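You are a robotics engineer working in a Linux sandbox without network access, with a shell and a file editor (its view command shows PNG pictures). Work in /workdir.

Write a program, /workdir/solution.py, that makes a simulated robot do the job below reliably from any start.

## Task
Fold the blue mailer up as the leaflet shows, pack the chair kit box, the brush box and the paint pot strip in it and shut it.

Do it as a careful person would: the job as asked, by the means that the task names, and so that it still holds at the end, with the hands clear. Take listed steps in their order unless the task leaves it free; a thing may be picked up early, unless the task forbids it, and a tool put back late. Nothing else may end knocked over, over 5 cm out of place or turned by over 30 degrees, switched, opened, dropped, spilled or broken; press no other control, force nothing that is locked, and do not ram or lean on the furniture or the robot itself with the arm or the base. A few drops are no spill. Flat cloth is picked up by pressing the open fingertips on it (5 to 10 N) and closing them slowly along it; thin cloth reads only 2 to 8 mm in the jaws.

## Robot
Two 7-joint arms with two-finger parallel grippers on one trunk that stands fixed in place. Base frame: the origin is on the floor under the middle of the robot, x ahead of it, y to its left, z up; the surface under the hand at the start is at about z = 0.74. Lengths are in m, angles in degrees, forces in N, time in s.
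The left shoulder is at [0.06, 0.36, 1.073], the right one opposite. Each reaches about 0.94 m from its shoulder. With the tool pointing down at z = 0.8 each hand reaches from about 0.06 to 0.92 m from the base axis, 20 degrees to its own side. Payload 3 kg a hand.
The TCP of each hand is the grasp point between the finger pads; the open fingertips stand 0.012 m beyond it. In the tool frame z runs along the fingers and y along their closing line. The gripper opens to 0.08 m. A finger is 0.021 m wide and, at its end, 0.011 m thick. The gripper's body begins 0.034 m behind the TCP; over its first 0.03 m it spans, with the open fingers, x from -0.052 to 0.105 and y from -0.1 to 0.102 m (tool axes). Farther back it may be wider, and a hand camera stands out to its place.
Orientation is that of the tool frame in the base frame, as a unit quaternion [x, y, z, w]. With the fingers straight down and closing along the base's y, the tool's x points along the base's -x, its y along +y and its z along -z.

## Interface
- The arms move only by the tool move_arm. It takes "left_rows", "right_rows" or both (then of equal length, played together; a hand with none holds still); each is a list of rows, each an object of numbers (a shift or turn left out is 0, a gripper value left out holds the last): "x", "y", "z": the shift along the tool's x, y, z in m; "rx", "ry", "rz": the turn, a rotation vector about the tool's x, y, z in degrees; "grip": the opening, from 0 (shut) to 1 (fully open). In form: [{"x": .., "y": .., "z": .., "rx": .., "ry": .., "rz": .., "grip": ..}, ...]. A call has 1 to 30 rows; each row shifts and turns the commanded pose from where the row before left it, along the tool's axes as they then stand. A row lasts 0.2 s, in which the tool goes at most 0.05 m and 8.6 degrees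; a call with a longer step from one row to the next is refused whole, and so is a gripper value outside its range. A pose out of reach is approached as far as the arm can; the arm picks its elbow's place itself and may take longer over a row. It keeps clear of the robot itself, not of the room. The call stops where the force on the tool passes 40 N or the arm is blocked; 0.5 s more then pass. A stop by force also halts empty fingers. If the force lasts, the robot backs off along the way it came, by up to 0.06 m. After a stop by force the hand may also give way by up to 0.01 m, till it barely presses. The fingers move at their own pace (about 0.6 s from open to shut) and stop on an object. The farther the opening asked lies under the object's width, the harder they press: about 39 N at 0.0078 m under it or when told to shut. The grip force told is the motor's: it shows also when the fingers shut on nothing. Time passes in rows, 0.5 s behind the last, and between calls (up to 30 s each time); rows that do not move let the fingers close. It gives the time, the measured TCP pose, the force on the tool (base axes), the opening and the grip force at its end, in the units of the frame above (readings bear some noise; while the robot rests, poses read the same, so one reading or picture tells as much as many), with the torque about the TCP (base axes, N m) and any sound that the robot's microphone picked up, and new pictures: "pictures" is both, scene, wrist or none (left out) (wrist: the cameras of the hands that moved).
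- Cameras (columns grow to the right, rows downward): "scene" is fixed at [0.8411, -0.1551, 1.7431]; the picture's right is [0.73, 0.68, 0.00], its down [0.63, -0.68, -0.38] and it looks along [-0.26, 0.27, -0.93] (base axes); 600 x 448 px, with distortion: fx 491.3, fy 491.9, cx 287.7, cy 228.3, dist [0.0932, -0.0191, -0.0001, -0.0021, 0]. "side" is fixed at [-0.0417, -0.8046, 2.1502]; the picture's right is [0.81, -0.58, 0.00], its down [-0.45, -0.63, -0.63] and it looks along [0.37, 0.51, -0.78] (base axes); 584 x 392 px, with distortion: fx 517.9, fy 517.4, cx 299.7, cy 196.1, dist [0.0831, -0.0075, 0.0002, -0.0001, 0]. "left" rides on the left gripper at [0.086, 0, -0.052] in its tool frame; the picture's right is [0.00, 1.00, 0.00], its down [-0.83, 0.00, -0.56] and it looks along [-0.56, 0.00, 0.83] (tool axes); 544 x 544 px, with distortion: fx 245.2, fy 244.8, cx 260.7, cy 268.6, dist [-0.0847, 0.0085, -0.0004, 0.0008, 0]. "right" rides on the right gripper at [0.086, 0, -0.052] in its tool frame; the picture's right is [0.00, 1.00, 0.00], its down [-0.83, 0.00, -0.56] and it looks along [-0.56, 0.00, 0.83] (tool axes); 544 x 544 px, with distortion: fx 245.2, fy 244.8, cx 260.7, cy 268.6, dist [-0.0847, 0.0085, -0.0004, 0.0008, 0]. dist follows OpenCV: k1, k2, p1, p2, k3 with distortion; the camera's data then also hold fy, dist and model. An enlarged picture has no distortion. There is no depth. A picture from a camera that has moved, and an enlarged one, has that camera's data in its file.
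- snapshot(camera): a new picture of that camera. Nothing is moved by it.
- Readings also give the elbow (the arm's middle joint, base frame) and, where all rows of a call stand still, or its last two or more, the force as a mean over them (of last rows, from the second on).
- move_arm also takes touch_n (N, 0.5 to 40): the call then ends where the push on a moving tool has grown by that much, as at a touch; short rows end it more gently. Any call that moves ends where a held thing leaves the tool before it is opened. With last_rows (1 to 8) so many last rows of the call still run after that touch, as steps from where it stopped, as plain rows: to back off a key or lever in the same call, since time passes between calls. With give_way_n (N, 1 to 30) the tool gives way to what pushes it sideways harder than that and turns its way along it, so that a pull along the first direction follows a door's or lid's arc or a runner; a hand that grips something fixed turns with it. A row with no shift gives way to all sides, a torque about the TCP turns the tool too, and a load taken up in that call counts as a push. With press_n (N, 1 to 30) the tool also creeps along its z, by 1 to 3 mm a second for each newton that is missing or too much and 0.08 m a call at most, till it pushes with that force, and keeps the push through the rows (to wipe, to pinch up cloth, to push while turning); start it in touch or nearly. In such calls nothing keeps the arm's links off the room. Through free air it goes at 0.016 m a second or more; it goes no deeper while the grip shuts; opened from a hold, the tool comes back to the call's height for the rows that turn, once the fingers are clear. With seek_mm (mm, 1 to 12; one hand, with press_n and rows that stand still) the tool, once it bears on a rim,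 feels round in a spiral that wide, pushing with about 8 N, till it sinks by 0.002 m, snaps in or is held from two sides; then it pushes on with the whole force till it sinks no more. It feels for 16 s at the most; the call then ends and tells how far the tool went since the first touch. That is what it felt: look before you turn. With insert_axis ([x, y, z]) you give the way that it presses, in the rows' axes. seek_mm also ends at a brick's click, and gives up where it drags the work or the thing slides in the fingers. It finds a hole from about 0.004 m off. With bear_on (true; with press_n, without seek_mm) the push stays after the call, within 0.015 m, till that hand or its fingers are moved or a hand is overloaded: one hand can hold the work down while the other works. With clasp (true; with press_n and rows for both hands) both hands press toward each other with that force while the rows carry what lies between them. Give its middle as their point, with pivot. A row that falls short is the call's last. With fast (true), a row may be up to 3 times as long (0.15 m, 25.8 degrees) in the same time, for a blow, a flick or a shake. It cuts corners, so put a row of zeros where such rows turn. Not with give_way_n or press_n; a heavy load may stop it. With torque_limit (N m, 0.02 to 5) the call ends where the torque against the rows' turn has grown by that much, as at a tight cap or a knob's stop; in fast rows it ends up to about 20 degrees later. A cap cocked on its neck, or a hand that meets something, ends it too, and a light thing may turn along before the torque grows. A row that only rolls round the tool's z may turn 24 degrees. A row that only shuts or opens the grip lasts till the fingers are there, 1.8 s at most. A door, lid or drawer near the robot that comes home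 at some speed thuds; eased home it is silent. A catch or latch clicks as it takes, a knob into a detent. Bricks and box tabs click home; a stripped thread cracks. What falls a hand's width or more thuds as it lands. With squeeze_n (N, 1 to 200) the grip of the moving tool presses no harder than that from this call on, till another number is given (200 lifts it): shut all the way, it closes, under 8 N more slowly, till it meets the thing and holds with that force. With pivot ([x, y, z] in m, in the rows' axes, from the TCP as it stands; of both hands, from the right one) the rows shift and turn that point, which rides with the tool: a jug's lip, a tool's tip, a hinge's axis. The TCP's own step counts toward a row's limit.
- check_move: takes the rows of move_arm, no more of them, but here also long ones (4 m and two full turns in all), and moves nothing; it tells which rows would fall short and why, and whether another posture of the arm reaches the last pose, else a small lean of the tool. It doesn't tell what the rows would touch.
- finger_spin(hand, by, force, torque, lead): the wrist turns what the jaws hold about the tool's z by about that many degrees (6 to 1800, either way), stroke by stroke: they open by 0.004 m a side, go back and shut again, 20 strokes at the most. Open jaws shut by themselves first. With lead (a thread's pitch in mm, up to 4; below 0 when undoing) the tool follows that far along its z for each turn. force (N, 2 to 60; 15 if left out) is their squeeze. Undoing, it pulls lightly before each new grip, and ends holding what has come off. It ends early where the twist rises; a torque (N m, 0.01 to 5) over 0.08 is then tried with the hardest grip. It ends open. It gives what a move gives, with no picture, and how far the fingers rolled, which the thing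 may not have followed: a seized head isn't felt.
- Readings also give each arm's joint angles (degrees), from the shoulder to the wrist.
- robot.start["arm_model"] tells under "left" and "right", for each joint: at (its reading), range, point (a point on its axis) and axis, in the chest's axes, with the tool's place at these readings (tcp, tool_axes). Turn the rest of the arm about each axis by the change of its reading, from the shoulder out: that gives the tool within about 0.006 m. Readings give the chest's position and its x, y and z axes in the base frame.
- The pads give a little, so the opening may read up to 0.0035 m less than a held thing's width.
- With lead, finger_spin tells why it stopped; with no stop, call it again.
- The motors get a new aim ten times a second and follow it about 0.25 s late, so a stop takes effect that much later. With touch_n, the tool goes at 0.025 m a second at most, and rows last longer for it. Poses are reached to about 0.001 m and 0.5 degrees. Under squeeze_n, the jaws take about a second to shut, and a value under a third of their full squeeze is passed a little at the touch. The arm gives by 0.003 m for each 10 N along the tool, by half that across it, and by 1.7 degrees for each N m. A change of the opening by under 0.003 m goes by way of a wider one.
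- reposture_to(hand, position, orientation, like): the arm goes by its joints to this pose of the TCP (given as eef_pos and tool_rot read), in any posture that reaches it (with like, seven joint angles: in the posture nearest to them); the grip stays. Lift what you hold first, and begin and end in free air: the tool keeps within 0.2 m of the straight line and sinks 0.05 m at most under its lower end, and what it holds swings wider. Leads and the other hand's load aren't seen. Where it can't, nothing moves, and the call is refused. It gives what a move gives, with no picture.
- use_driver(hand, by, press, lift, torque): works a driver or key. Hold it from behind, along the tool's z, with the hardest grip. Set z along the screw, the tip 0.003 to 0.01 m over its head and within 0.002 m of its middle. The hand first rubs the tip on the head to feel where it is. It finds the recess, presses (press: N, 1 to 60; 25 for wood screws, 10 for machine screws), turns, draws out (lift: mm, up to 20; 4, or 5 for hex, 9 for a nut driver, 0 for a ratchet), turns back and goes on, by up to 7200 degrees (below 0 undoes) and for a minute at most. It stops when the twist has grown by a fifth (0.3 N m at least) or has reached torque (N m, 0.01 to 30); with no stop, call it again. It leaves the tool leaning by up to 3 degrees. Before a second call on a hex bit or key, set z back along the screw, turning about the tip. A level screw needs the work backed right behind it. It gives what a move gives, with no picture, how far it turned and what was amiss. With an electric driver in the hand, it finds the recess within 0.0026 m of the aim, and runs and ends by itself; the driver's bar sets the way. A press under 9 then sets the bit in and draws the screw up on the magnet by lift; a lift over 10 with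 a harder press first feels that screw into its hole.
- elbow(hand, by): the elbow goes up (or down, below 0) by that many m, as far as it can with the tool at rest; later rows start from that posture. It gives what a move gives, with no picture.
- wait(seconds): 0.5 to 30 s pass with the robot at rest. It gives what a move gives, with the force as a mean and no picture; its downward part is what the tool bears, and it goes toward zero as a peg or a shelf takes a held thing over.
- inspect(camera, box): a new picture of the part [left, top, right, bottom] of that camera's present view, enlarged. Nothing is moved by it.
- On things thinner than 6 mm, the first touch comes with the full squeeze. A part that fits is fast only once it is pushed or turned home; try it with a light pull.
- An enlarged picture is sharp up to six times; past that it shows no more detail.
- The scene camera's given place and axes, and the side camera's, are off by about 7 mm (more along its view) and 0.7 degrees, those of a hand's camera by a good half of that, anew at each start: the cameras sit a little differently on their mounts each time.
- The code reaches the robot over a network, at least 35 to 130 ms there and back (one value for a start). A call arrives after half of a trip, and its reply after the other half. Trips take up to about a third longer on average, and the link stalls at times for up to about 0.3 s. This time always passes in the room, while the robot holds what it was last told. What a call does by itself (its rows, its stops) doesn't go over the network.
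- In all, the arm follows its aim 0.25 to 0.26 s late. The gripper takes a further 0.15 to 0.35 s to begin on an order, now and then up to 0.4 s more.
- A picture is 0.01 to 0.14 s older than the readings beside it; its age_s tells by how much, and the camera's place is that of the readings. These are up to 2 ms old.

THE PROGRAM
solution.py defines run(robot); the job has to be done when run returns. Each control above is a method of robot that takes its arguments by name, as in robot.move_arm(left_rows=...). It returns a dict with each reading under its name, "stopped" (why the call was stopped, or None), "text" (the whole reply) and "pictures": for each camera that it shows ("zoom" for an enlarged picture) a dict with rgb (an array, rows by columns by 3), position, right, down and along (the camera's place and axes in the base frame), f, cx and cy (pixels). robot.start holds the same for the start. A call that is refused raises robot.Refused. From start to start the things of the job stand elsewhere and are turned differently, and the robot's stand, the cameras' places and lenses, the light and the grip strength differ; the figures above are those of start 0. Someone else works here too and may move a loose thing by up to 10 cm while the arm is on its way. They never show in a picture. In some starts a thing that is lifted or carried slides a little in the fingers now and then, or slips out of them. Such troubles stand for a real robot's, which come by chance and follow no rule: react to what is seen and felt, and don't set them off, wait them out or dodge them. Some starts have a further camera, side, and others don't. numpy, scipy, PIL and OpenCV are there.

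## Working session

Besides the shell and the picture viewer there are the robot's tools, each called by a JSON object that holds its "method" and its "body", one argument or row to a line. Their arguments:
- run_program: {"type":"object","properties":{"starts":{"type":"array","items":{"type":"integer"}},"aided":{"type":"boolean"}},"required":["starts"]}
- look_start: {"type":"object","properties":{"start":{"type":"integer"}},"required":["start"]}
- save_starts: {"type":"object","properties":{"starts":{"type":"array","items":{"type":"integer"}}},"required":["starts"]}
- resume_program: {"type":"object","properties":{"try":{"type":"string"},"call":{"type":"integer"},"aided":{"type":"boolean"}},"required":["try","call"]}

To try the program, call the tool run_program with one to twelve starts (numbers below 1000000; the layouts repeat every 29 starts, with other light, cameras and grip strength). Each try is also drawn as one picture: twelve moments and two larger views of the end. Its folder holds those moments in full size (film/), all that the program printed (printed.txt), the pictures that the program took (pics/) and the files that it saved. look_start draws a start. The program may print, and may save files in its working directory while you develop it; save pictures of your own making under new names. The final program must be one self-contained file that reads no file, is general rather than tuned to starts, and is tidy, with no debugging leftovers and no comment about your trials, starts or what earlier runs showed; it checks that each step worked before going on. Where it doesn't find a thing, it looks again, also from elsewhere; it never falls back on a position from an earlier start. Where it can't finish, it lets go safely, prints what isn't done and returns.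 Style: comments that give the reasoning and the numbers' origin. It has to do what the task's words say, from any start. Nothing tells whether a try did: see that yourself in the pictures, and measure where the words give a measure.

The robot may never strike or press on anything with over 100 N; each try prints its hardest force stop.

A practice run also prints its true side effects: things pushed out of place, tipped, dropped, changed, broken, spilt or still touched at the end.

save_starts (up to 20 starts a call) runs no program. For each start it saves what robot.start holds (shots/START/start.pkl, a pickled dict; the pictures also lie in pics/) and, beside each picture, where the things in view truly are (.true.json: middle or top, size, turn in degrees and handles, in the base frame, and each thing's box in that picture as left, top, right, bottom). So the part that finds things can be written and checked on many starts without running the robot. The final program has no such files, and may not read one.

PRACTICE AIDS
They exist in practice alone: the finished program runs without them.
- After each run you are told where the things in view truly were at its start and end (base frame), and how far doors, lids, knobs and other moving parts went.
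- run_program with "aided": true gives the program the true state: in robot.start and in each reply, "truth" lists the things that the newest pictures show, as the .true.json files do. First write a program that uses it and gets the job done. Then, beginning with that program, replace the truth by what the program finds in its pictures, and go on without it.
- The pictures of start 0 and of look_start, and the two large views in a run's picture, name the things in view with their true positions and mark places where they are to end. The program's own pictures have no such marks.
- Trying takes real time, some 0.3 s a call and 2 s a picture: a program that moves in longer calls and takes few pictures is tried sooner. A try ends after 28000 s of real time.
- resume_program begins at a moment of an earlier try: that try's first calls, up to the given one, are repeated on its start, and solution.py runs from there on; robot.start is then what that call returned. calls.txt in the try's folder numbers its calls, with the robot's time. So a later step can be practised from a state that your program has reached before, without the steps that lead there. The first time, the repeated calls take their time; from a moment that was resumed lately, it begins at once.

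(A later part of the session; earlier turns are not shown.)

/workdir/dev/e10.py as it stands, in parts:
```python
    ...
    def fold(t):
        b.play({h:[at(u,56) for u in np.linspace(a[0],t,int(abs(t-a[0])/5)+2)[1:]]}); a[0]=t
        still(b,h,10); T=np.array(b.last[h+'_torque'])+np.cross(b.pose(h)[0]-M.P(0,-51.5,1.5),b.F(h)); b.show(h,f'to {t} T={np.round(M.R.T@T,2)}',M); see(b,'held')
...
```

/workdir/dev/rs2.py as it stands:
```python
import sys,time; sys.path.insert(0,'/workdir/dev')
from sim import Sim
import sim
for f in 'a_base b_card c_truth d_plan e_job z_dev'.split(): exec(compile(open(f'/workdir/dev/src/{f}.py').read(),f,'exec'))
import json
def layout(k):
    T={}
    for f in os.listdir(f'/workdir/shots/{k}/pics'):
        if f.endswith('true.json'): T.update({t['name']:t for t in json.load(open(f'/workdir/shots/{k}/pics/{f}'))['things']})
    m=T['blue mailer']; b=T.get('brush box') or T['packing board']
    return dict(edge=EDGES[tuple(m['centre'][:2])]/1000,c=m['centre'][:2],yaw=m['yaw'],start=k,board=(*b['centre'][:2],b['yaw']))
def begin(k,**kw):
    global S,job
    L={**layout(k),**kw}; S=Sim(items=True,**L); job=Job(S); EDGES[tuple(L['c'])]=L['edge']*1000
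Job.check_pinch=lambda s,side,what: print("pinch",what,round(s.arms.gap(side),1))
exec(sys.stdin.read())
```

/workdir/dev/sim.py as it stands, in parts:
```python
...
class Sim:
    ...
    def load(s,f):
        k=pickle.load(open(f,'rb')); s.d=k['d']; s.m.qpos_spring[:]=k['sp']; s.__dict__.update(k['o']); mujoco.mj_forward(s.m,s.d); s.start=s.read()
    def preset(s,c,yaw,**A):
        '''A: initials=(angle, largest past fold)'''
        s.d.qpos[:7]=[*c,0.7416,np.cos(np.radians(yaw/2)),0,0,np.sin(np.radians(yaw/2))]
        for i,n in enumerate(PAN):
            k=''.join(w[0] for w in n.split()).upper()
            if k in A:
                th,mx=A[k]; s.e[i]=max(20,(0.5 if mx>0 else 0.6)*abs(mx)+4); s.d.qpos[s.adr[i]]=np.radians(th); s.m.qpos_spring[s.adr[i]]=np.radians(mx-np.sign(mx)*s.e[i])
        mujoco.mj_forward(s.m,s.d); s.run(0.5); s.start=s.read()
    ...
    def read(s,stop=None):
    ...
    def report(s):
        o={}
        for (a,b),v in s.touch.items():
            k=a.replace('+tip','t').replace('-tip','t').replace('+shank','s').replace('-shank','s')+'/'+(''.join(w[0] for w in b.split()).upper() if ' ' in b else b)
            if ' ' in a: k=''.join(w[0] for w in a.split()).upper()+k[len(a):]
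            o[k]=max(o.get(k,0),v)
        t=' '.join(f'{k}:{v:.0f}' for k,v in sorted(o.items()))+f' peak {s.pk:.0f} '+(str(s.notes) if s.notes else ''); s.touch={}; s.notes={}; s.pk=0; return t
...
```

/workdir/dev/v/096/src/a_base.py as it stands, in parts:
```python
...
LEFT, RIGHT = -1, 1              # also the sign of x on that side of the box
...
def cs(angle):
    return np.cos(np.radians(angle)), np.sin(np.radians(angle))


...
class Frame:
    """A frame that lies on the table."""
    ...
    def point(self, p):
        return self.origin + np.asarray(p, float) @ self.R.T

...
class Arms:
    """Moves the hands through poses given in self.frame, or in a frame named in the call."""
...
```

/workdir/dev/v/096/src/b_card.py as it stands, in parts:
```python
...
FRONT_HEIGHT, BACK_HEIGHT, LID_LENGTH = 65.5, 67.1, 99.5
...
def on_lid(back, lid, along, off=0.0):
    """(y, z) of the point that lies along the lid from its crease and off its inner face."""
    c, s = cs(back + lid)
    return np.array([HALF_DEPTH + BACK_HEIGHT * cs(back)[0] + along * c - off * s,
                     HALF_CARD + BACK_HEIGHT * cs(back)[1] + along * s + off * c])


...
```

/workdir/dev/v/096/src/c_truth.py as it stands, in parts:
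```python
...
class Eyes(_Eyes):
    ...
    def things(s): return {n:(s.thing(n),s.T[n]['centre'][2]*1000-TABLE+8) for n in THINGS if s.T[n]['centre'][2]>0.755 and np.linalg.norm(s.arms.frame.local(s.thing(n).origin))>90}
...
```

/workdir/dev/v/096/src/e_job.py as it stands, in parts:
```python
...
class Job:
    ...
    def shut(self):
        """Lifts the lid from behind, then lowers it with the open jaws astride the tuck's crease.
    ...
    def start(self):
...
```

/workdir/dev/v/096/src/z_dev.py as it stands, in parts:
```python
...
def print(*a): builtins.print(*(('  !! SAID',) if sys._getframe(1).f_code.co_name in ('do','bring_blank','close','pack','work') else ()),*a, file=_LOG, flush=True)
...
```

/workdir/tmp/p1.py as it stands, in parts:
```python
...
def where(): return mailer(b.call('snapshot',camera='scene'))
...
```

```bash
cd /workdir; cat dev/src/a_base.py | sed -n 1,420p
```

```text
"""Fold the blue mailer as its leaflet shows, pack the three things in it and shut it.

The blank is slid to the table's edge, where a finger gets under its front wall.  From then on
one hand holds the box while the other folds.  A crease springs back to about 0.63 of its
deepest fold, so each flap is folded well past its place first.  Before and after each step the
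hand cameras fit a jointed model of the card, which gives the box's place and tells whether the
step worked.

Lengths are in mm, angles in degrees, forces in N.  Most poses are written in the box's frame:
origin on the table under the middle of the floor panel, x to the right, y toward the lid.
"""
import contextlib
import itertools
import re

import cv2
import numpy as np
from scipy import ndimage, sparse
from scipy.optimize import least_squares
from scipy.sparse.csgraph import dijkstra
from scipy.spatial.transform import Rotation

X, Y, Z = np.eye(3)
LEFT, RIGHT = -1, 1              # also the sign of x on that side of the box
FRONT, BACK = -1, 1              # the sign of y
NAME = {LEFT: 'left', RIGHT: 'right'}
TABLE = 740.0                    # height of the table top, from the robot's description
SHOULDER = {LEFT: np.array([60.0, 360.0]), RIGHT: np.array([60.0, -360.0])}
SHOULDER_HEIGHT = 333.0          # over the table
REACH = 790.0                    # from the shoulder to the wrist, with the elbow still a little bent
WRIST = 207.0                    # from the TCP back to the wrist's axes
FINGER_END = 12.0                # the fingertips stand this far beyond the TCP
FINGER_HALF = 10.5               # half a finger's width
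FINGER_THICK = 11.0


class Trouble(Exception):
    """A step did not go as planned."""


# ---------------------------------------------------------------------------------- geometry

def cs(angle):
    return np.cos(np.radians(angle)), np.sin(np.radians(angle))


def unit(v):
    return np.asarray(v, float) / np.linalg.norm(v)


def wrap(angle):
    return (angle + 180) % 360 - 180


def rot(axis, angle):
    return cv2.Rodrigues(unit(axis) * np.radians(angle))[0]


def axes(z, y):
    """Tool axes with the fingers along z and their closing line as near to y as it can be."""
    z = unit(z)
    y = unit(y - z * (y @ z))
    return np.column_stack([np.cross(y, z), y, z])


def leaning(azimuth, lean):
    """Tool axes with the hand's body leaning toward the azimuth, its camera on the upper side."""
    return rot(Z, azimuth) @ rot(Y, lean) @ axes(-Z, Y)


def outward(side):
    """The azimuth that points away from the box on this side."""
    return 90 - 90 * side


def between(keys, count):
    """Rows of numbers that run through the keys, count to each stretch, the first key left out."""
    keys = np.array(keys, float)
    return [a + (b - a) * k / count for a, b in zip(keys, keys[1:]) for k in range(1, count + 1)]


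class Pose:
    """Place and axes of the TCP, with an opening of the jaws if that is to change."""

    def __init__(self, p, R, gap=None):
        self.p, self.R, self.gap = np.array(p, float), R, gap

    def moved(self, x=0.0, y=0.0, z=0.0):
        return Pose(self.p + (x, y, z), self.R)

    def back(self, distance):
        return Pose(self.p - distance * self.R[:, 2], self.R)

    def opened(self, gap):
        return Pose(self.p, self.R, gap)


def tip(point, R, x=0.0, y=0.0, gap=None):
    """The pose that brings the spot (x, y) of the plane of the fingertips' ends to the point."""
    return Pose(np.asarray(point, float) - R @ (x, y, FINGER_END), R, gap)


class Frame:
    """A frame that lies on the table."""

    def __init__(self, x, y, yaw):
        self.x, self.y, self.yaw = x, y, yaw
        self.origin, self.R = np.array([x, y, TABLE]), rot(Z, yaw)

    def point(self, p):
        return self.origin + np.asarray(p, float) @ self.R.T

    def local(self, p):
        return (np.asarray(p, float) - self.origin) @ self.R

    def pose(self, pose):
        return Pose(self.point(pose.p), self.R @ pose.R, pose.gap)

    def local_pose(self, pose):
        return Pose(self.local(pose.p), self.R.T @ pose.R, pose.gap)


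ROOM = Frame(0.0, 0.0, 0.0)      # the base frame, with z counted from the table top


# ------------------------------------------------------------------------------------ motion

class Arms:
    """Moves the hands through poses given in self.frame, or in a frame named in the call."""

    GIVE = np.array([0.15, 0.15, 0.3])       # mm a newton along the tool's axes

    def __init__(self, robot):
        self.robot, self.reading, self.frame = robot, robot.start, ROOM
        self.aim, self.doubt, self.heard = {}, {}, ''
        for side in NAME:
            self.catch_up(side)

    def call(self, control, **arguments):
        try:
            reply = getattr(self.robot, control)(**arguments)
        except self.robot.Refused as refusal:
            raise Trouble(f'{control} was refused: {refusal}')
        if 'left_eef_pos' in reply:
            self.reading = reply
        self.heard += ''.join(line for line in reply['text'].split('\n') if line.startswith('heard'))
        return reply

    def measured(self, side):
        """The hand's pose in the base frame."""
        name = NAME[side]
        return Pose(1000 * np.array(self.reading[name + '_eef_pos']),
                    Rotation.from_quat(self.reading[name + '_tool_rot']).as_matrix())

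    def pose(self, side):
        return self.frame.local_pose(self.measured(side))

    def aimed(self, side):
        return self.frame.local_pose(self.aim[side])

    def force(self, side):
        return np.array(self.reading[NAME[side] + '_contact_force']) @ self.frame.R

    def gap(self, side):
        return 1000 * self.reading[NAME[side] + '_finger_gap']

    def spare_roll(self, side):
        """How far the wrist's last joint is from its upper end."""
        return self.robot.start['arm_model'][NAME[side]]['range'][6][1] - self.reading[NAME[side] + '_joint angles'][6]

    def holds_card(self, side):
        return 1.5 < self.gap(side) < 5.5        # the card reads 2.5 to 3

    def holds_thing(self, side):
        upright = self.measured(side).R[2, 2] < -0.95
        return upright and self.gap(side) > 14 and self.reading[NAME[side] + '_grasp_force'] > 8

    def loaded(self, side):
        return np.linalg.norm(self.force(side)) > 2.5        # a free hand reads up to 2 N

    def catch_up(self, side):
        """Rows count from the commanded pose: the measured one plus what the arm gives."""
        pose = self.measured(side)
        if self.loaded(side):
            pose.p -= pose.R @ (self.GIVE * (pose.R.T @ self.frame.R @ self.force(side)))
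        self.aim[side], self.doubt[side] = pose, 2.0

    def refine(self, side):
        """Each move ends about 0.6 mm off at random, so a free hand's readings are averaged in."""
        aim, pose, share = self.aim[side], self.measured(side), self.doubt[side] / (self.doubt[side] + 0.4)
        self.aim[side] = Pose(aim.p + share * (pose.p - aim.p),
                              aim.R @ cv2.Rodrigues(share * cv2.Rodrigues(aim.R.T @ pose.R)[0])[0])
        self.doubt[side] = (1 - share) * self.doubt[side] + 0.06

    def together(self, paths, step=40.0, turn=7.0, frame=None, **options):
        """Moves the hands in step through their lists of poses; tells whether a touch has ended the move."""
        frame = frame or self.frame
        rows, ends, at = {s: [] for s in paths}, {s: [] for s in paths}, dict(self.aim)
        for goals in zip(*paths.values()):
            goals = dict(zip(paths, map(frame.pose, goals)))
            spin = {s: Rotation.from_matrix(at[s].R.T @ g.R).as_rotvec(degrees=True) for s, g in goals.items()}
            count = max(1, *(int(np.ceil(max(np.linalg.norm(g.p - at[s].p) / step, np.linalg.norm(spin[s]) / turn)))
                             for s, g in goals.items()))
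            for side, goal in goals.items():
                shift, twist = (goal.p - at[side].p) / count, spin[side] / count
                for k in range(count):
                    row = dict(zip(('x', 'y', 'z', 'rx', 'ry', 'rz'),
                                   map(float, [*(at[side].R.T @ shift / 1000), *twist])))
                    if k == 0 and goal.gap is not None:
                        row['grip'] = float(np.clip(goal.gap / 80, 0, 1))
                    at[side] = Pose(at[side].p + shift, at[side].R @ cv2.Rodrigues(np.radians(twist))[0], goal.gap)
                    rows[side].append(row)
                    ends[side].append(at[side])
        for first in range(0, len(next(iter(rows.values()))), 30):
            part = slice(first, first + 30)
            reply = self.call('move_arm', **{NAME[s] + '_rows': rows[s][part] for s in paths}, **options)
            stop, short = reply['stopped'], 'out of reach' in reply['text']
            miss = max(np.linalg.norm(self.measured(s).p - ends[s][part][-1].p) for s in paths)
            for side in paths:
                self.aim[side] = ends[side][part][-1]
                if stop or short or 'press_n' in options:
                    self.catch_up(side)
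                elif not self.loaded(side):
                    self.refine(side)
            if stop and 'left the tool' in stop:     # card that springs in the jaws passes for a lost load
                row = first + max(int((re.findall(r'stopped in row (\d+)', reply['text']) or [1])[0]) - 1, 1)
                rest = {side: [ROOM.local_pose(end) for end in ends[side][row:]] for side in paths}
                return self.together(rest, step, turn, ROOM, **options)
            if stop and 'as much as was asked' not in stop:
                raise Trouble(stop)
            if short and miss > 4 and 'press_n' not in options:
                raise Trouble('a pose was out of reach')
            if stop:
                return True
        return False

    def go(self, side, *poses, **options):
        return self.together({side: poses}, **options)

    def grip(self, side, gap, **options):
        self.go(side, self.aimed(side).opened(gap), **options)

    def press(self, side, *forces, way=-Z, rows=5, **options):
        """Pushes with each force in turn.  A first touch above 6 N would overshoot to a force stop."""
        for force in forces:
            here = self.aimed(side)
            self.go(side, *[here] * rows, press_n=force, insert_axis=[float(v) for v in here.R.T @ way], **options)

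    def reposture(self, side, pose, joints):
        """Goes to the pose through free air, in the arm's posture nearest to these joint angles."""
        pose = self.frame.pose(pose)
        self.call('reposture_to', hand=NAME[side], position=[float(v) for v in pose.p / 1000],
                  orientation=[float(v) for v in Rotation.from_matrix(pose.R).as_quat()], like=list(joints))
        self.catch_up(side)

    def relax(self, side):
        """An elbow that has swung round stays so, and would meet the other arm: brings it back up."""
        if abs(self.reading[NAME[side] + '_joint angles'][0]) > 80:      # the shoulder is turned over
            self.reposture(side, self.aimed(side), (0, 0, 0, 125, 0, 50, 0))
        x, y = unit(self.measured(side).back(WRIST).p[:2] - SHOULDER[side])
        if abs((1000 * np.array(self.reading[NAME[side] + '_elbow'][:2]) - SHOULDER[side]) @ (-y, x)) > 45:
            self.call('elbow', hand=NAME[side], by=0.2)
            self.catch_up(side)
```

```bash
cd /workdir; cat dev/src/c_truth.py; ls tmp/*.py | head -50; grep -l "shut" dev/*.py tmp/*.py | head; python3 -c "
import pickle;s=pickle.load(open('shots/27/start.pkl','rb'));print(s['arm_model']['left']['range'])"; cat dev/build; cat dev/final
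```

```text
_Eyes=Eyes
class Eyes(_Eyes):
    def __init__(s,arms): _Eyes.__init__(s,arms); s.T={}
    def shoot(s,sides,*more):
        a=s.arms; pics={}; T={}
        for side in sides:
            r=a.call('snapshot',camera=NAME[side]); T.update(things(r)); pics[side]=r['pictures'][NAME[side]]
        s.T.update(T); s.now=T
        dump(sys._getframe(1).f_code.co_name,dict(pics=pics,truth=T,reading={k:v for k,v in a.reading.items() if k.startswith(('left_','right_'))},more=more,mounts=dict(s.mounts)))
        return [View(pics[side],side,s.mounts,arm_balls(a,side,True)+arm_balls(a,-side,False)) for side in sides]
    def thing(s,n): t=s.T[n]; return Frame(t['centre'][0]*1000,t['centre'][1]*1000,t['yaw'])
    def survey(s):
        r=_Eyes.survey(s); print('SURVEY',r[0],r[1].x,r[1].y,r[1].yaw,s.mounts); print('BOARD',s.board,s.thing('brush box').origin); return r
    def blank_still_at(s,B):
        r=_Eyes.blank_still_at(s,B); print('STILL',r); return r
    def fit_box(s,sides,box,fold,loose):
        s.shoot(sides,(box.x,box.y,box.yaw),dict(fold),loose); T=s.now; fold=dict(fold)
        for n in fold:
            t=T.get('blue mailer '+n) or (n=='tuck flap' and T.get('blue mailer tuck'))
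            if t: fold[n]=t['now']
        return s.thing('blue mailer'),fold
    def things(s): return {n:(s.thing(n),s.T[n]['centre'][2]*1000-TABLE+8) for n in THINGS if s.T[n]['centre'][2]>0.755 and np.linalg.norm(s.arms.frame.local(s.thing(n).origin))>90}
    def find_things(s):
        s.arms.go(RIGHT,viewpoint(RIGHT,s.board,-150,110,290).opened(80),frame=ROOM); s.shoot([RIGHT]); return s.things()
    def refit_things(s,things): s.shoot([RIGHT]); return s.things()
tmp/add.py
tmp/cand.py
tmp/ed1.py
tmp/ed2.py
tmp/ed3.py
tmp/fb.py
tmp/fbt.py
tmp/final088.py
tmp/final092.py
tmp/fr.py
tmp/ftt.py
tmp/gap1.py
tmp/gap2.py
tmp/held.py
tmp/held2.py
tmp/lk.py
tmp/mr.py
tmp/mr2.py
tmp/off.py
tmp/om.py
tmp/p1.py
tmp/plan.py
tmp/t2.py
dev/ch.py
dev/ch_old.py
dev/ch_old2.py
tmp/cand.py
tmp/ed2.py
tmp/final088.py
tmp/final092.py
[[-164.0, 164.0], [-99.0, 99.0], [-164.0, 164.0], [6.0, 174.0], [-164.0, 164.0], [-33.0, 179.0], [-209.0, 119.0]]
#!/bin/bash
# build [truth|vision] [main.py]
cd /workdir/dev/src; cat a_base.py b_card.py c_vision.py c_eyes.py $([ "$1" = truth ] && echo c_truth.py || echo c_spy.py) d_plan.py e_job.py z_dev.py $2 > /workdir/solution.py; python3 /workdir/dev/lint.py /workdir/solution.py; python3 -m py_compile /workdir/solution.py
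#!/bin/bash
# builds the tidy single file
cd /workdir/dev/src; python3 - <<'P'
import re
parts=[open(f+'.py').read().strip('\n') for f in 'a_base b_card c_vision c_eyes d_plan e_job'.split()]
s='\n\n\n'.join(parts)+'\n'
s=re.sub(r'\n{4,}','\n\n\n',s)
s=re.sub(r'([^\n])\n\n(# -{8,})',r'\1\n\n\n\2',s)
open('/workdir/solution.py','w').write(s)
P
python3 /workdir/dev/lint.py /workdir/solution.py 1; python3 -m py_compile /workdir/solution.py; wc /workdir/solution.py
```

```bash
cd /workdir; cat > tmp/sh0.py <<'E'
def mk(k=27,mu=0.4,lidk=1,tuckk=1,err=(0,0,0),L=(-66,-130),T=(42,88),BW=(84,150),bwk=1):
    begin(k,mu=mu,c=(0.611,0.125),yaw=-90,board=(0.6,-0.4,0))
    N=list(sim.PAN)
    S.M[N.index('lid')]*=lidk; S.M[N.index('tuck')]*=tuckk; S.M[N.index('back wall')]*=bwk
    A=dict(FW=(87,160),BW=BW,L=L,T=T)
    for s in 'LR': A.update({s+'FE':(89,130),s+'BE':(89,130),s+'OW':(90,110),s+'WT':(93,120),s+'IW':(86,100),s+'LW':(94,170)})
    for n in('left','right'): S.d.eq_active[S.m.equality(n).id]=1
    S.preset((0.611,0.125),-90,**A)
    t=things(S.read()); m=t['blue mailer']
    job.arms=Arms(S); job.eyes.arms=job.arms
    f=Frame(m['centre'][0]*1000,m['centre'][1]*1000,m['yaw']); p=f.point((err[0],err[1],0))
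    job.arms.frame=Frame(p[0],p[1],f.yaw+err[2]); sync()
def sync():
    t=things(S.read())
    for n in job.fold:
        job.fold[n]=t['blue mailer '+('tuck' if n=='tuck flap' else n)]['now']
def st():
    t=things(S.read()); g=lambda n:t['blue mailer '+n]['now']; m=t['blue mailer']
    b,l,k=g('back wall'),g('lid'),g('tuck'); e=on_lid(b,l,LID_LENGTH)+63*np.array(cs(b+l+k))
    return f"FW{g('front wall'):.0f} BW{b:.0f} L{l:.0f} T{k:.0f} edge({e[0]:.0f},{e[1]:.0f}) yaw{m['yaw']}"
import builtins
P=builtins.print
def print(*a): pass
E
cat > tmp/sh1.py <<'E'
import time
t0=time.time(); mk(); P(st())
run0=S.run
def run(T,to=None,press=None):
    r=run0(T,to,press)
    if to and 'left' in to and job.arms.aim[LEFT] is not None: 
        t=things(S.read())
        if t['blue mailer lid']['now']>10: P('  ',st(),S.report())
    return r
S.run=run
job.shut(); P(st(),time.time()-t0)
E
cat tmp/sh0.py tmp/sh1.py | python3 dev/rs2.py 2>&1 | cut -c1-220 | head -70
```

```text
Traceback (most recent call last):
  File "/workdir/dev/rs2.py", line 4, in <module>
    for f in 'a_base b_card c_truth d_plan e_job z_dev'.split(): exec(compile(open(f'/workdir/dev/src/{f}.py').read(),f,'exec'))
                                                                 ~~~~^^^^^^^^^^^^^^^^^^^^^^^^^^^^^^^^^^^^^^^^^^^^^^^^^^^^^^^^^^^
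  File "c_truth", line 2, in <module>
    from sim import Sim
          ^^^^
NameError: name 'Eyes' is not defined. Did you mean: 'bytes'?
```

```bash
cd /workdir; sed -i "s/'a_base b_card c_truth d_plan e_job z_dev'/'a_base b_card c_vision c_eyes c_truth d_plan e_job z_dev'/" dev/rs2.py; cat tmp/sh0.py tmp/sh1.py | python3 dev/rs2.py 2>&1 | cut -c1-220 | head -70
```

```text
FW87 BW84 L-66 T42 edge(184,154) yaw-90.0
   FW86 BW91 L10 T41 edge(-20,204) yaw-86.9 BW/LWT:2 BW/RWT:2 LBE/LIW:1 LBE/LOW:1 LFE/LOW:1 Ls/lid:2 Lt/lid:1 RBE/RIW:1 RBE/ROW:1 RFE/RIW:1 RFE/ROW:1 Rt/RWT:14 peak 1 
   FW86 BW91 L11 T50 edge(-26,196) yaw-86.8 BW/LWT:1 BW/RWT:1 LBE/LIW:1 LBE/LOW:1 LFE/LOW:1 Lt/tuck:1 RBE/RIW:2 RBE/ROW:1 RFE/RIW:1 RFE/ROW:1 Rt/RWT:14 peak 1 
   FW86 BW91 L14 T50 edge(-33,191) yaw-86.8 BW/LWT:1 BW/RWT:1 LBE/LIW:1 LBE/LOW:1 LFE/LOW:1 Lt/tuck:1 RBE/RIW:2 RBE/ROW:1 RFE/RIW:1 RFE/ROW:1 Rt/RWT:14 peak 1 
   FW86 BW91 L16 T55 edge(-39,183) yaw-86.8 BW/LWT:1 BW/RWT:1 LBE/LIW:1 LBE/LOW:1 LFE/LOW:1 Lt/tuck:1 RBE/RIW:2 RBE/ROW:1 RFE/RIW:1 RFE/ROW:1 Rt/RWT:14 peak 1 
   FW86 BW91 L18 T61 edge(-45,173) yaw-86.8 BW/LWT:1 BW/RWT:1 LBE/LIW:1 LBE/LOW:1 LFE/LOW:1 Lt/tuck:2 RBE/RIW:3 RBE/ROW:1 RFE/RIW:2 RFE/ROW:1 Rt/RWT:13 peak 2 
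   FW86 BW91 L20 T66 edge(-49,164) yaw-86.8 BW/LWT:1 BW/RWT:1 LBE/LIW:1 LBE/LOW:1 LFE/LOW:1 Lt/tuck:2 RBE/RIW:3 RBE/ROW:1 RFE/RIW:2 RFE/ROW:1 Rt/RWT:13 peak 2 
   FW86 BW91 L23 T71 edge(-53,154) yaw-86.8 BW/LWT:1 BW/RWT:1 LBE/LIW:1 LBE/LOW:1 LFE/LOW:1 Lt/tuck:2 RBE/RIW:3 RBE/ROW:1 RFE/RIW:2 RFE/ROW:1 Rt/RWT:13 peak 3 
   FW86 BW91 L25 T77 edge(-54,145) yaw-86.8 BW/LWT:0 BW/RWT:0 LBE/LIW:1 LBE/LOW:1 LFE/LOW:1 Lt/tuck:3 RBE/RIW:3 RBE/ROW:1 RFE/RIW:2 RFE/ROW:1 Rt/RWT:13 peak 3 
   FW86 BW91 L26 T82 edge(-55,136) yaw-86.8 LBE/LIW:1 LBE/LOW:1 LFE/LOW:1 Lt/tuck:3 RBE/RIW:3 RBE/ROW:1 RFE/RIW:2 RFE/ROW:1 Rt/RWT:13 peak 3 
   FW86 BW91 L28 T86 edge(-56,128) yaw-86.9 BW/LWT:1 BW/RWT:1 LBE/LIW:1 LBE/LOW:1 LFE/LOW:1 Lt/tuck:3 RBE/RIW:3 RBE/ROW:1 RFE/RIW:2 RFE/ROW:1 Rt/RWT:13 peak 4 
   FW86 BW91 L31 T91 edge(-55,120) yaw-87.1 LBE/LIW:1 LBE/LOW:1 LFE/LOW:1 Lt/tuck:3 RBE/RIW:3 RBE/ROW:1 RFE/RIW:2 RFE/ROW:1 Rt/RWT:13 peak 4 
   FW86 BW91 L33 T95 edge(-54,112) yaw-87.3 LBE/LIW:1 LBE/LOW:1 LFE/LOW:1 Lt/tuck:3 RBE/RIW:3 RBE/ROW:1 RFE/RIW:2 RFE/ROW:1 Rt/RWT:13 peak 4 
   FW86 BW91 L35 T98 edge(-53,105) yaw-87.6 LBE/LIW:1 LBE/LOW:1 LFE/LOW:1 Lt/tuck:3 RBE/RIW:3 RBE/ROW:1 RFE/RIW:2 RFE/ROW:1 Rt/RWT:13 peak 4 
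   FW86 BW91 L37 T101 edge(-52,99) yaw-87.9 LBE/LIW:1 LBE/LOW:1 LFE/LOW:1 Lt/tuck:3 RBE/RIW:3 RBE/ROW:1 RFE/RIW:2 RFE/ROW:1 Rt/RWT:13 peak 4 
   FW86 BW91 L39 T103 edge(-51,94) yaw-88.3 LBE/LIW:1 LBE/LOW:1 LFE/LOW:1 Lt/tuck:3 RBE/RIW:3 RBE/ROW:1 RFE/RIW:2 RFE/ROW:1 Rt/RWT:12 peak 4 
   FW86 BW91 L41 T106 edge(-49,88) yaw-88.6 LBE/LIW:1 LBE/LOW:1 LFE/LOW:1 Lt/tuck:3 RBE/RIW:3 RBE/ROW:1 RFE/RIW:2 RFE/ROW:1 Rt/RWT:12 peak 4 
   FW86 BW91 L43 T109 edge(-47,84) yaw-89.1 LBE/LIW:1 LBE/LOW:1 LFE/LOW:1 Lt/tuck:3 RBE/RIW:3 RBE/ROW:1 RFE/RIW:2 RFE/ROW:1 Rt/RWT:12 peak 4 
   FW86 BW91 L45 T111 edge(-46,80) yaw-89.2 LBE/LIW:1 LBE/LOW:1 LFE/LOW:1 Lt/tuck:3 RBE/RIW:2 RBE/ROW:1 RFE/RIW:1 RFE/ROW:1 Rt/RWT:12 peak 4 
   FW86 BW91 L46 T113 edge(-44,77) yaw-89.4 LBE/LIW:1 LBE/LOW:1 LFE/LOW:1 Lt/tuck:3 RBE/RIW:3 RBE/ROW:1 RFE/RIW:1 RFE/ROW:1 Rt/RWT:12 peak 4 
   FW86 BW91 L46 T115 edge(-42,77) yaw-89.6 LBE/LIW:1 LBE/LOW:1 LFE/LOW:1 Lt/tuck:3 RBE/RIW:2 RBE/ROW:1 RFE/RIW:1 RFE/ROW:1 Rt/RWT:12 peak 3 
   FW86 BW91 L46 T116 edge(-41,76) yaw-89.7 LBE/LIW:1 LBE/LOW:1 LFE/LOW:1 Lt/tuck:3 RBE/RIW:2 RBE/ROW:1 RFE/RIW:1 RFE/ROW:1 Rt/RWT:12 peak 3 
   FW86 BW91 L46 T117 edge(-39,76) yaw-90.0 LBE/LIW:1 LBE/LOW:1 LFE/LOW:1 Lt/tuck:3 RBE/RIW:2 RBE/ROW:1 RFE/RIW:1 RFE/ROW:1 Rt/RWT:11 peak 3 
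   FW86 BW91 L45 T118 edge(-39,78) yaw-90.1 LBE/LIW:1 LBE/LOW:1 LFE/LOW:1 Lt/lid:1 Lt/tuck:3 RBE/RIW:2 RBE/ROW:1 RFE/RIW:1 RFE/ROW:1 Rt/RWT:11 peak 3 
   FW86 BW91 L46 T118 edge(-39,76) yaw-90.1 LBE/LIW:1 LBE/LOW:1 LFE/LOW:1 Lt/lid:3 Lt/tuck:3 RBE/RIW:2 RBE/ROW:1 RFE/RIW:1 RFE/ROW:1 Rt/RWT:11 peak 4 
   FW86 BW91 L47 T118 edge(-39,75) yaw-90.1 LBE/LIW:1 LBE/LOW:1 LFE/LOW:1 Lt/lid:4 Lt/tuck:3 RBE/RIW:2 RBE/ROW:1 RFE/RIW:1 RFE/ROW:1 Rt/RWT:11 peak 5 
   FW86 BW91 L48 T118 edge(-39,73) yaw-90.1 LBE/LIW:1 LBE/LOW:1 LFE/LOW:1 Lt/lid:6 Lt/tuck:3 RBE/RIW:2 RBE/ROW:1 RFE/RIW:1 RFE/ROW:1 Rt/RWT:11 peak 5 
   FW86 BW91 L49 T118 edge(-39,71) yaw-90.1 LBE/LIW:1 LBE/LOW:1 LFE/LOW:1 Lt/lid:6 Lt/tuck:3 RBE/RIW:2 RBE/ROW:1 RFE/RIW:1 RFE/ROW:1 Rt/RWT:11 peak 5 
   FW86 BW91 L52 T117 edge(-40,66) yaw-90.1 LBE/LIW:1 LBE/LOW:1 LFE/LOW:1 Lt/lid:6 Lt/tuck:3 RBE/RIW:3 RBE/ROW:1 RFE/RIW:1 RFE/ROW:1 Rt/RWT:11 peak 6 
   FW86 BW91 L55 T117 edge(-40,61) yaw-90.1 BW/LWT:1 BW/RWT:1 LBE/LIW:1 LBE/LOW:1 LFE/LOW:1 Lt/lid:8 Lt/tuck:3 RBE/RIW:2 RBE/ROW:1 RFE/RIW:1 RFE/ROW:1 Rt/RWT:11 peak 7 
   FW86 BW91 L58 T116 edge(-40,57) yaw-90.1 BW/LWT:1 BW/RWT:1 LBE/LIW:1 LBE/LOW:0 LFE/LOW:1 Lt/lid:9 Lt/tuck:5 RBE/RIW:2 RBE/ROW:1 RFE/RIW:1 RFE/ROW:1 Rt/RWT:11 peak 8 
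   FW86 BW91 L61 T116 edge(-40,53) yaw-90.1 LBE/LIW:1 LBE/LOW:1 LFE/LOW:1 Lt/lid:10 Lt/tuck:4 RBE/RIW:2 RBE/ROW:1 RFE/RIW:1 RFE/ROW:1 Rt/RWT:11 peak 9 
   FW86 BW91 L61 T112 edge(-44,52) yaw-90.1 BW/LWT:2 BW/RWT:2 LBE/LIW:1 LBE/LOW:1 LFE/LOW:1 Lt/lid:9 Lt/tuck:4 RBE/RIW:2 RBE/ROW:1 RFE/RIW:1 RFE/ROW:1 Rt/RWT:11 peak 8 
   FW86 BW91 L62 T107 edge(-50,52) yaw-90.1 BW/LWT:2 BW/RWT:2 LBE/LIW:1 LBE/LOW:1 LFE/LOW:1 Lt/lid:7 Lt/tuck:4 RBE/RIW:2 RBE/ROW:1 RFE/RIW:1 RFE/ROW:1 Rt/RWT:11 peak 6 
   FW83 BW91 L62 T102 edge(-55,52) yaw-89.9 BW/LWT:2 BW/RWT:2 FW/tuck:2 LBE/LIW:1 LBE/LOW:0 LFE/LOW:1 Lt/lid:6 Lt/tuck:3 RBE/RIW:2 RBE/ROW:1 RFE/RIW:0 RFE/ROW:1 RFE/RWT:2 Rt/RWT:11 peak 6 
   FW83 BW91 L62 T102 edge(-55,53) yaw-89.5 BW/LWT:2 BW/RWT:2 FW/tuck:2 LBE/LIW:1 LBE/LOW:1 LFE/LOW:0 Lt/lid:7 RBE/RIW:2 RBE/ROW:1 RFE/RIW:1 RFE/ROW:1 RFE/RWT:2 Rt/RWT:11 peak 6 
   FW83 BW91 L62 T102 edge(-55,53) yaw-89.1 BW/LWT:2 BW/RWT:2 FW/tuck:2 LBE/LIW:1 LBE/LOW:1 LFE/LOW:0 Lt/lid:7 RBE/RIW:2 RBE/ROW:1 RFE/RIW:1 RFE/ROW:1 RFE/RWT:2 Rt/RWT:12 peak 7 
   FW83 BW91 L62 T102 edge(-55,53) yaw-88.8 BW/LWT:2 BW/RWT:2 FW/tuck:2 LBE/LIW:1 LBE/LOW:1 LFE/LOW:0 Lt/lid:7 RBE/RIW:2 RBE/ROW:1 RFE/RIW:1 RFE/ROW:1 RFE/RWT:2 Rt/RWT:12 peak 7 
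   FW83 BW91 L64 T102 edge(-54,50) yaw-88.7 BW/LWT:2 BW/RWT:2 FW/tuck:2 LBE/LIW:1 LBE/LOW:1 LFE/LOW:0 Lt/lid:8 RBE/RIW:2 RBE/ROW:1 RFE/RIW:1 RFE/ROW:1 RFE/RWT:3 Rt/RWT:12 peak 8 
   FW83 BW91 L66 T101 edge(-54,45) yaw-88.7 BW/LWT:2 BW/RWT:2 FW/tuck:3 LBE/LIW:1 LBE/LOW:1 LFE/LOW:1 Lt/lid:8 RBE/RIW:2 RBE/ROW:1 RFE/RIW:0 RFE/ROW:1 RFE/RWT:3 Rt/RWT:12 peak 7 
   FW83 BW91 L69 T101 edge(-53,40) yaw-88.7 BW/LWT:0 BW/RWT:0 FW/tuck:2 LBE/LIW:1 LBE/LOW:1 LFE/LOW:1 Lt/lid:7 RBE/RIW:2 RBE/ROW:1 RFE/RIW:1 RFE/ROW:1 RFE/RWT:3 Rt/RWT:12 peak 7 
   FW83 BW91 L72 T100 edge(-53,35) yaw-88.7 FW/tuck:2 LBE/LIW:1 LBE/LOW:1 LFE/LOW:1 Lt/lid:6 RBE/RIW:2 RBE/ROW:1 RFE/RIW:1 RFE/ROW:1 RFE/RWT:3 Rt/RWT:12 peak 7 
   FW83 BW91 L75 T98 edge(-53,31) yaw-88.7 FW/tuck:2 LBE/LIW:1 LBE/LOW:1 LFE/LOW:1 Lt/lid:6 RBE/RIW:2 RBE/ROW:1 RFE/RIW:1 RFE/ROW:1 RFE/RWT:3 Rt/RWT:12 peak 7 {'low left': 39}
   FW83 BW91 L77 T97 edge(-52,26) yaw-88.7 FW/tuck:3 LBE/LIW:1 LBE/LOW:1 LFE/LOW:1 Lt/lid:6 RBE/RIW:2 RBE/ROW:1 RFE/RIW:0 RFE/ROW:1 RFE/RWT:3 Rt/RWT:12 peak 6 {'low left': 38}
   FW83 BW91 L78 T97 edge(-51,25) yaw-88.8 FW/tuck:1 LBE/LIW:1 LBE/LOW:1 LFE/LOW:1 RBE/RIW:2 RBE/ROW:1 RFE/RIW:0 RFE/ROW:1 RFE/RWT:2 Rt/RWT:12 peak 5 
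   FW83 BW91 L78 T97 edge(-51,25) yaw-88.8 FW/tuck:1 LBE/LIW:1 LBE/LOW:1 LFE/LOW:1 RBE/RIW:1 RBE/ROW:1 RFE/ROW:1 RFE/RWT:2 Rt/RWT:12 peak 0 
   FW83 BW91 L78 T97 edge(-51,25) yaw-88.8 FW/tuck:1 LBE/LIW:1 LBE/LOW:1 LFE/LOW:1 RBE/RIW:1 RBE/ROW:1 RFE/ROW:1 RFE/RWT:2 Rt/RWT:12 peak 0 
   FW83 BW91 L78 T97 edge(-51,25) yaw-88.8 FW/tuck:1 LBE/LIW:1 LBE/LOW:1 LFE/LOW:1 RBE/RIW:1 RBE/ROW:1 RFE/ROW:1 RFE/RWT:2 Rt/RWT:12 peak 0 
   FW83 BW91 L78 T98 edge(-51,25) yaw-88.8 FW/tuck:1 LBE/LIW:1 LBE/LOW:1 LFE/LOW:1 RBE/RIW:1 RBE/ROW:1 RFE/ROW:1 RFE/RWT:2 Rt/RWT:12 peak 2 
   FW83 BW91 L78 T98 edge(-51,25) yaw-88.8 FW/tuck:1 LBE/LIW:1 LBE/LOW:1 LFE/LOW:1 RBE/RIW:1 RBE/ROW:1 RFE/ROW:1 RFE/RWT:2 Rt/RWT:12 peak 2 
   FW83 BW91 L78 T98 edge(-51,25) yaw-88.8 FW/tuck:1 LBE/LIW:1 LBE/LOW:1 LFE/LOW:1 RBE/RIW:1 RBE/ROW:1 RFE/ROW:1 RFE/RWT:2 Rt/RWT:12 peak 0 
   FW83 BW91 L78 T98 edge(-51,26) yaw-88.8 FW/tuck:1 LBE/LIW:1 LBE/LOW:1 LFE/LOW:1 RBE/RIW:1 RBE/ROW:1 RFE/ROW:1 RFE/RWT:2 Rt/RWT:12 peak 0 
   FW83 BW91 L78 T98 edge(-51,26) yaw-88.8 FW/tuck:1 LBE/LIW:1 LBE/LOW:1 LFE/LOW:1 RBE/RIW:1 RBE/ROW:1 RFE/ROW:1 RFE/RWT:2 Rt/RWT:12 peak 2 
   FW83 BW91 L78 T98 edge(-51,26) yaw-88.8 FW/tuck:1 LBE/LIW:1 LBE/LOW:1 LFE/LOW:1 RBE/RIW:1 RBE/ROW:1 RFE/ROW:1 RFE/RWT:2 Rt/RWT:12 peak 0 
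   FW83 BW91 L78 T98 edge(-51,26) yaw-88.8 FW/tuck:1 LBE/LIW:1 LBE/LOW:1 LFE/LOW:1 RBE/RIW:1 RBE/ROW:1 RFE/ROW:1 RFE/RWT:2 Rt/RWT:12 peak 0 
   FW83 BW91 L78 T98 edge(-51,26) yaw-88.8 FW/tuck:1 LBE/LIW:1 LBE/LOW:1 LFE/LOW:1 RBE/RIW:1 RBE/ROW:1 RFE/ROW:1 RFE/RWT:2 Rt/RWT:12 peak 0 
   FW83 BW91 L78 T98 edge(-51,26) yaw-88.8 FW/tuck:1 LBE/LIW:1 LBE/LOW:1 LFE/LOW:1 RBE/RIW:1 RBE/ROW:1 RFE/ROW:1 RFE/RWT:2 Rt/RWT:12 peak 0 
   FW83 BW91 L78 T98 edge(-51,26) yaw-88.8 FW/tuck:1 LBE/LIW:1 LBE/LOW:1 LFE/LOW:1 RBE/RIW:1 RBE/ROW:1 RFE/ROW:1 RFE/RWT:2 Rt/RWT:12 peak 0 
   FW83 BW91 L77 T98 edge(-51,26) yaw-88.8 FW/tuck:1 LBE/LIW:1 LBE/LOW:1 LFE/LOW:1 RBE/RIW:1 RBE/ROW:1 RFE/ROW:1 RFE/RWT:2 Rt/RWT:12 peak 0 
   FW83 BW91 L77 T98 edge(-51,26) yaw-88.8 FW/tuck:1 LBE/LIW:1 LBE/LOW:1 LFE/LOW:1 RBE/RIW:1 RBE/ROW:1 RFE/ROW:1 RFE/RWT:2 Rt/RWT:12 peak 0 
   FW83 BW91 L77 T98 edge(-51,26) yaw-88.8 FW/tuck:1 LBE/LIW:1 LBE/LOW:1 LFE/LOW:1 RBE/RIW:1 RBE/ROW:1 RFE/ROW:1 RFE/RWT:2 Rt/RWT:12 peak 0 
   FW83 BW91 L77 T98 edge(-51,26) yaw-88.8 FW/tuck:1 LBE/LIW:1 LBE/LOW:1 LFE/LOW:1 RBE/RIW:1 RBE/ROW:1 RFE/ROW:1 RFE/RWT:2 Rt/RWT:12 peak 0 
   FW83 BW91 L77 T98 edge(-51,26) yaw-88.8 FW/tuck:1 LBE/LIW:1 LBE/LOW:1 LFE/LOW:1 RBE/RIW:1 RBE/ROW:1 RFE/ROW:1 RFE/RWT:2 Rt/RWT:12 peak 0 
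   FW83 BW91 L77 T98 edge(-51,26) yaw-88.8 FW/tuck:1 LBE/LIW:1 LBE/LOW:1 LFE/LOW:1 RBE/RIW:1 RBE/ROW:1 RFE/ROW:1 RFE/RWT:2 Rt/RWT:12 peak 0 
   FW83 BW91 L77 T98 edge(-51,26) yaw-88.8 FW/tuck:1 LBE/LIW:1 LBE/LOW:1 LFE/LOW:1 RBE/RIW:1 RBE/ROW:1 RFE/ROW:1 RFE/RWT:2 Rt/RWT:12 peak 0 
   FW83 BW91 L77 T98 edge(-51,26) yaw-88.8 FW/tuck:1 LBE/LIW:1 LBE/LOW:1 LFE/LOW:1 RBE/RIW:1 RBE/ROW:1 RFE/ROW:1 RFE/RWT:2 Rt/RWT:12 peak 0 
   FW83 BW91 L77 T98 edge(-51,26) yaw-88.8 FW/tuck:1 LBE/LIW:1 LBE/LOW:1 LFE/LOW:1 RBE/RIW:1 RBE/ROW:1 RFE/ROW:1 RFE/RWT:2 Rt/RWT:12 peak 0 
   FW83 BW91 L77 T98 edge(-51,26) yaw-88.8 FW/tuck:1 LBE/LIW:1 LBE/LOW:1 LFE/LOW:1 RBE/RIW:1 RBE/ROW:1 RFE/ROW:1 RFE/RWT:2 Rt/RWT:12 peak 0 
FW83 BW91 L77 T98 edge(-52,27) yaw-88.8 4.803554058074951
```

```bash
cd /workdir; cat >> tmp/sh0.py <<'E'
def ang():
    q=np.degrees(S.d.qpos[S.adr]); N=list(sim.PAN); return [q[N.index(n)] for n in('front wall','back wall','lid','tuck')]
def watch():
    global TR
    TR=[]; run0=S.run
    def run(T,to=None,press=None):
        r=run0(T,to,press); TR.append(ang()); return r
    S.run=run
def verdict():
    A=np.array(TR); E=np.array([on_lid(b,l,LID_LENGTH)+63*np.array(cs(b+l+k)) for f,b,l,k in A])
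    ok=np.where((E[:,1]<69)&(E[:,0]<0))[0]; y=E[ok[0],0] if len(ok) else np.nan
    f,b,l,k=A[-1]; e=E[-1]; inside=e[0]>-51.5-e[1]/np.tan(np.radians(f)) and e[1]<66
    return f"{'OK  ' if inside else 'FAIL'} Tmax{A[:,3].max():.0f} entry y {y:.0f} | "+st()
def tryit(f):
    try: f()
    except Trouble as e: return ' trouble: '+str(e)
    return ''
E
cat > tmp/sh1.py <<'E'
import os
cases=[{},dict(mu=0.2),dict(mu=0.8),dict(mu=1.2),dict(lidk=0.7),dict(lidk=0.5),dict(lidk=0.7,mu=0.8),dict(lidk=0.5,mu=0.8),dict(lidk=0.7,mu=0.2),dict(err=(0,5,0)),dict(err=(0,-5,0)),dict(err=(0,10,0)),dict(err=(0,-10,0)),dict(err=(-8,0,0)),dict(err=(-15,0,0)),dict(T=(30,70)),dict(T=(55,105)),dict(bwk=0.4),dict(L=(35,90),T=(50,89),BW=(89,150)),dict(L=(35,90),T=(50,89),BW=(89,150),mu=0.8)]
for c in cases[int(os.environ['H'])::2]:
    mk(**c); watch(); t=tryit(job.shut); P(c,verdict(),t,flush=True)
E
for H in 0 1; do (cat tmp/sh0.py tmp/sh1.py | H=$H OMP_NUM_THREADS=1 python3 dev/rs2.py 2>&1 | cut -c1-220 > tmp/o$H.txt) & done; wait; paste -d'\n' tmp/o0.txt tmp/o1.txt
```

```text
{} OK   Tmax118 entry y -40 | FW83 BW91 L77 T98 edge(-52,27) yaw-88.8 
{'mu': 0.2} FAIL Tmax42 entry y nan | FW86 BW86 L-54 T40 edge(160,181) yaw-128.3 
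{'mu': 0.8} OK   Tmax122 entry y -34 | FW83 BW91 L76 T99 edge(-52,28) yaw-88.4 
{'mu': 1.2} OK   Tmax123 entry y -33 | FW86 BW89 L76 T98 edge(-51,31) yaw-87.4 
{'lidk': 0.7} FAIL Tmax62 entry y -101 | FW86 BW91 L20 T43 edge(-42,189) yaw-91.8 
{'lidk': 0.5} FAIL Tmax51 entry y -99 | FW86 BW89 L35 T43 edge(-65,165) yaw-90.0 
{'lidk': 0.7, 'mu': 0.8} OK   Tmax115 entry y -40 | FW84 BW91 L79 T97 edge(-51,24) yaw-89.5 
{'lidk': 0.5, 'mu': 0.8} OK   Tmax108 entry y -43 | FW86 BW83 L88 T89 edge(-50,22) yaw-88.8 
{'lidk': 0.7, 'mu': 0.2} FAIL Tmax51 entry y -101 | FW86 BW91 L21 T42 edge(-44,188) yaw-89.0 
{'err': (0, 5, 0)} FAIL Tmax120 entry y -37 | FW83 BW91 L3 T63 edge(-15,193) yaw-89.7 
{'err': (0, -5, 0)} FAIL Tmax99 entry y -58 | FW87 BW91 L11 T51 edge(-25,196) yaw-94.3 
{'err': (0, 10, 0)} FAIL Tmax121 entry y -35 | FW83 BW91 L0 T63 edge(-9,195) yaw-91.5 
{'err': (0, -10, 0)} FAIL Tmax48 entry y nan | FW86 BW91 L58 T41 edge(-97,109) yaw-63.7  trouble: the force passed its limit left
{'err': (-8, 0, 0)} FAIL Tmax114 entry y nan | FW86 BW83 L40 T113 edge(-29,99) yaw-85.8  trouble: the force passed its limit left
{'err': (-15, 0, 0)} FAIL Tmax107 entry y nan | FW87 BW83 L40 T107 edge(-34,104) yaw-85.7  trouble: the force passed its limit left
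{'T': (30, 70)} FAIL Tmax45 entry y -106 | FW86 BW91 L10 T34 edge(-14,211) yaw-87.1 
{'T': (55, 105)} FAIL Tmax120 entry y -35 | FW83 BW91 L1 T62 edge(-10,195) yaw-87.5 
{'bwk': 0.4} FAIL Tmax102 entry y -56 | FW86 BW91 L54 T102 edge(-56,67) yaw-94.3  trouble: the tuck has come down on something
{'L': (35, 90), 'T': (50, 89), 'BW': (89, 150)} FAIL Tmax47 entry y -98 | FW86 BW90 L50 T45 edge(-86,128) yaw-92.0 
{'L': (35, 90), 'T': (50, 89), 'BW': (89, 150), 'mu': 0.8} FAIL Tmax79 entry y -72 | FW87 BW82 L50 T43 edge(-70,146) yaw-91.1 
```

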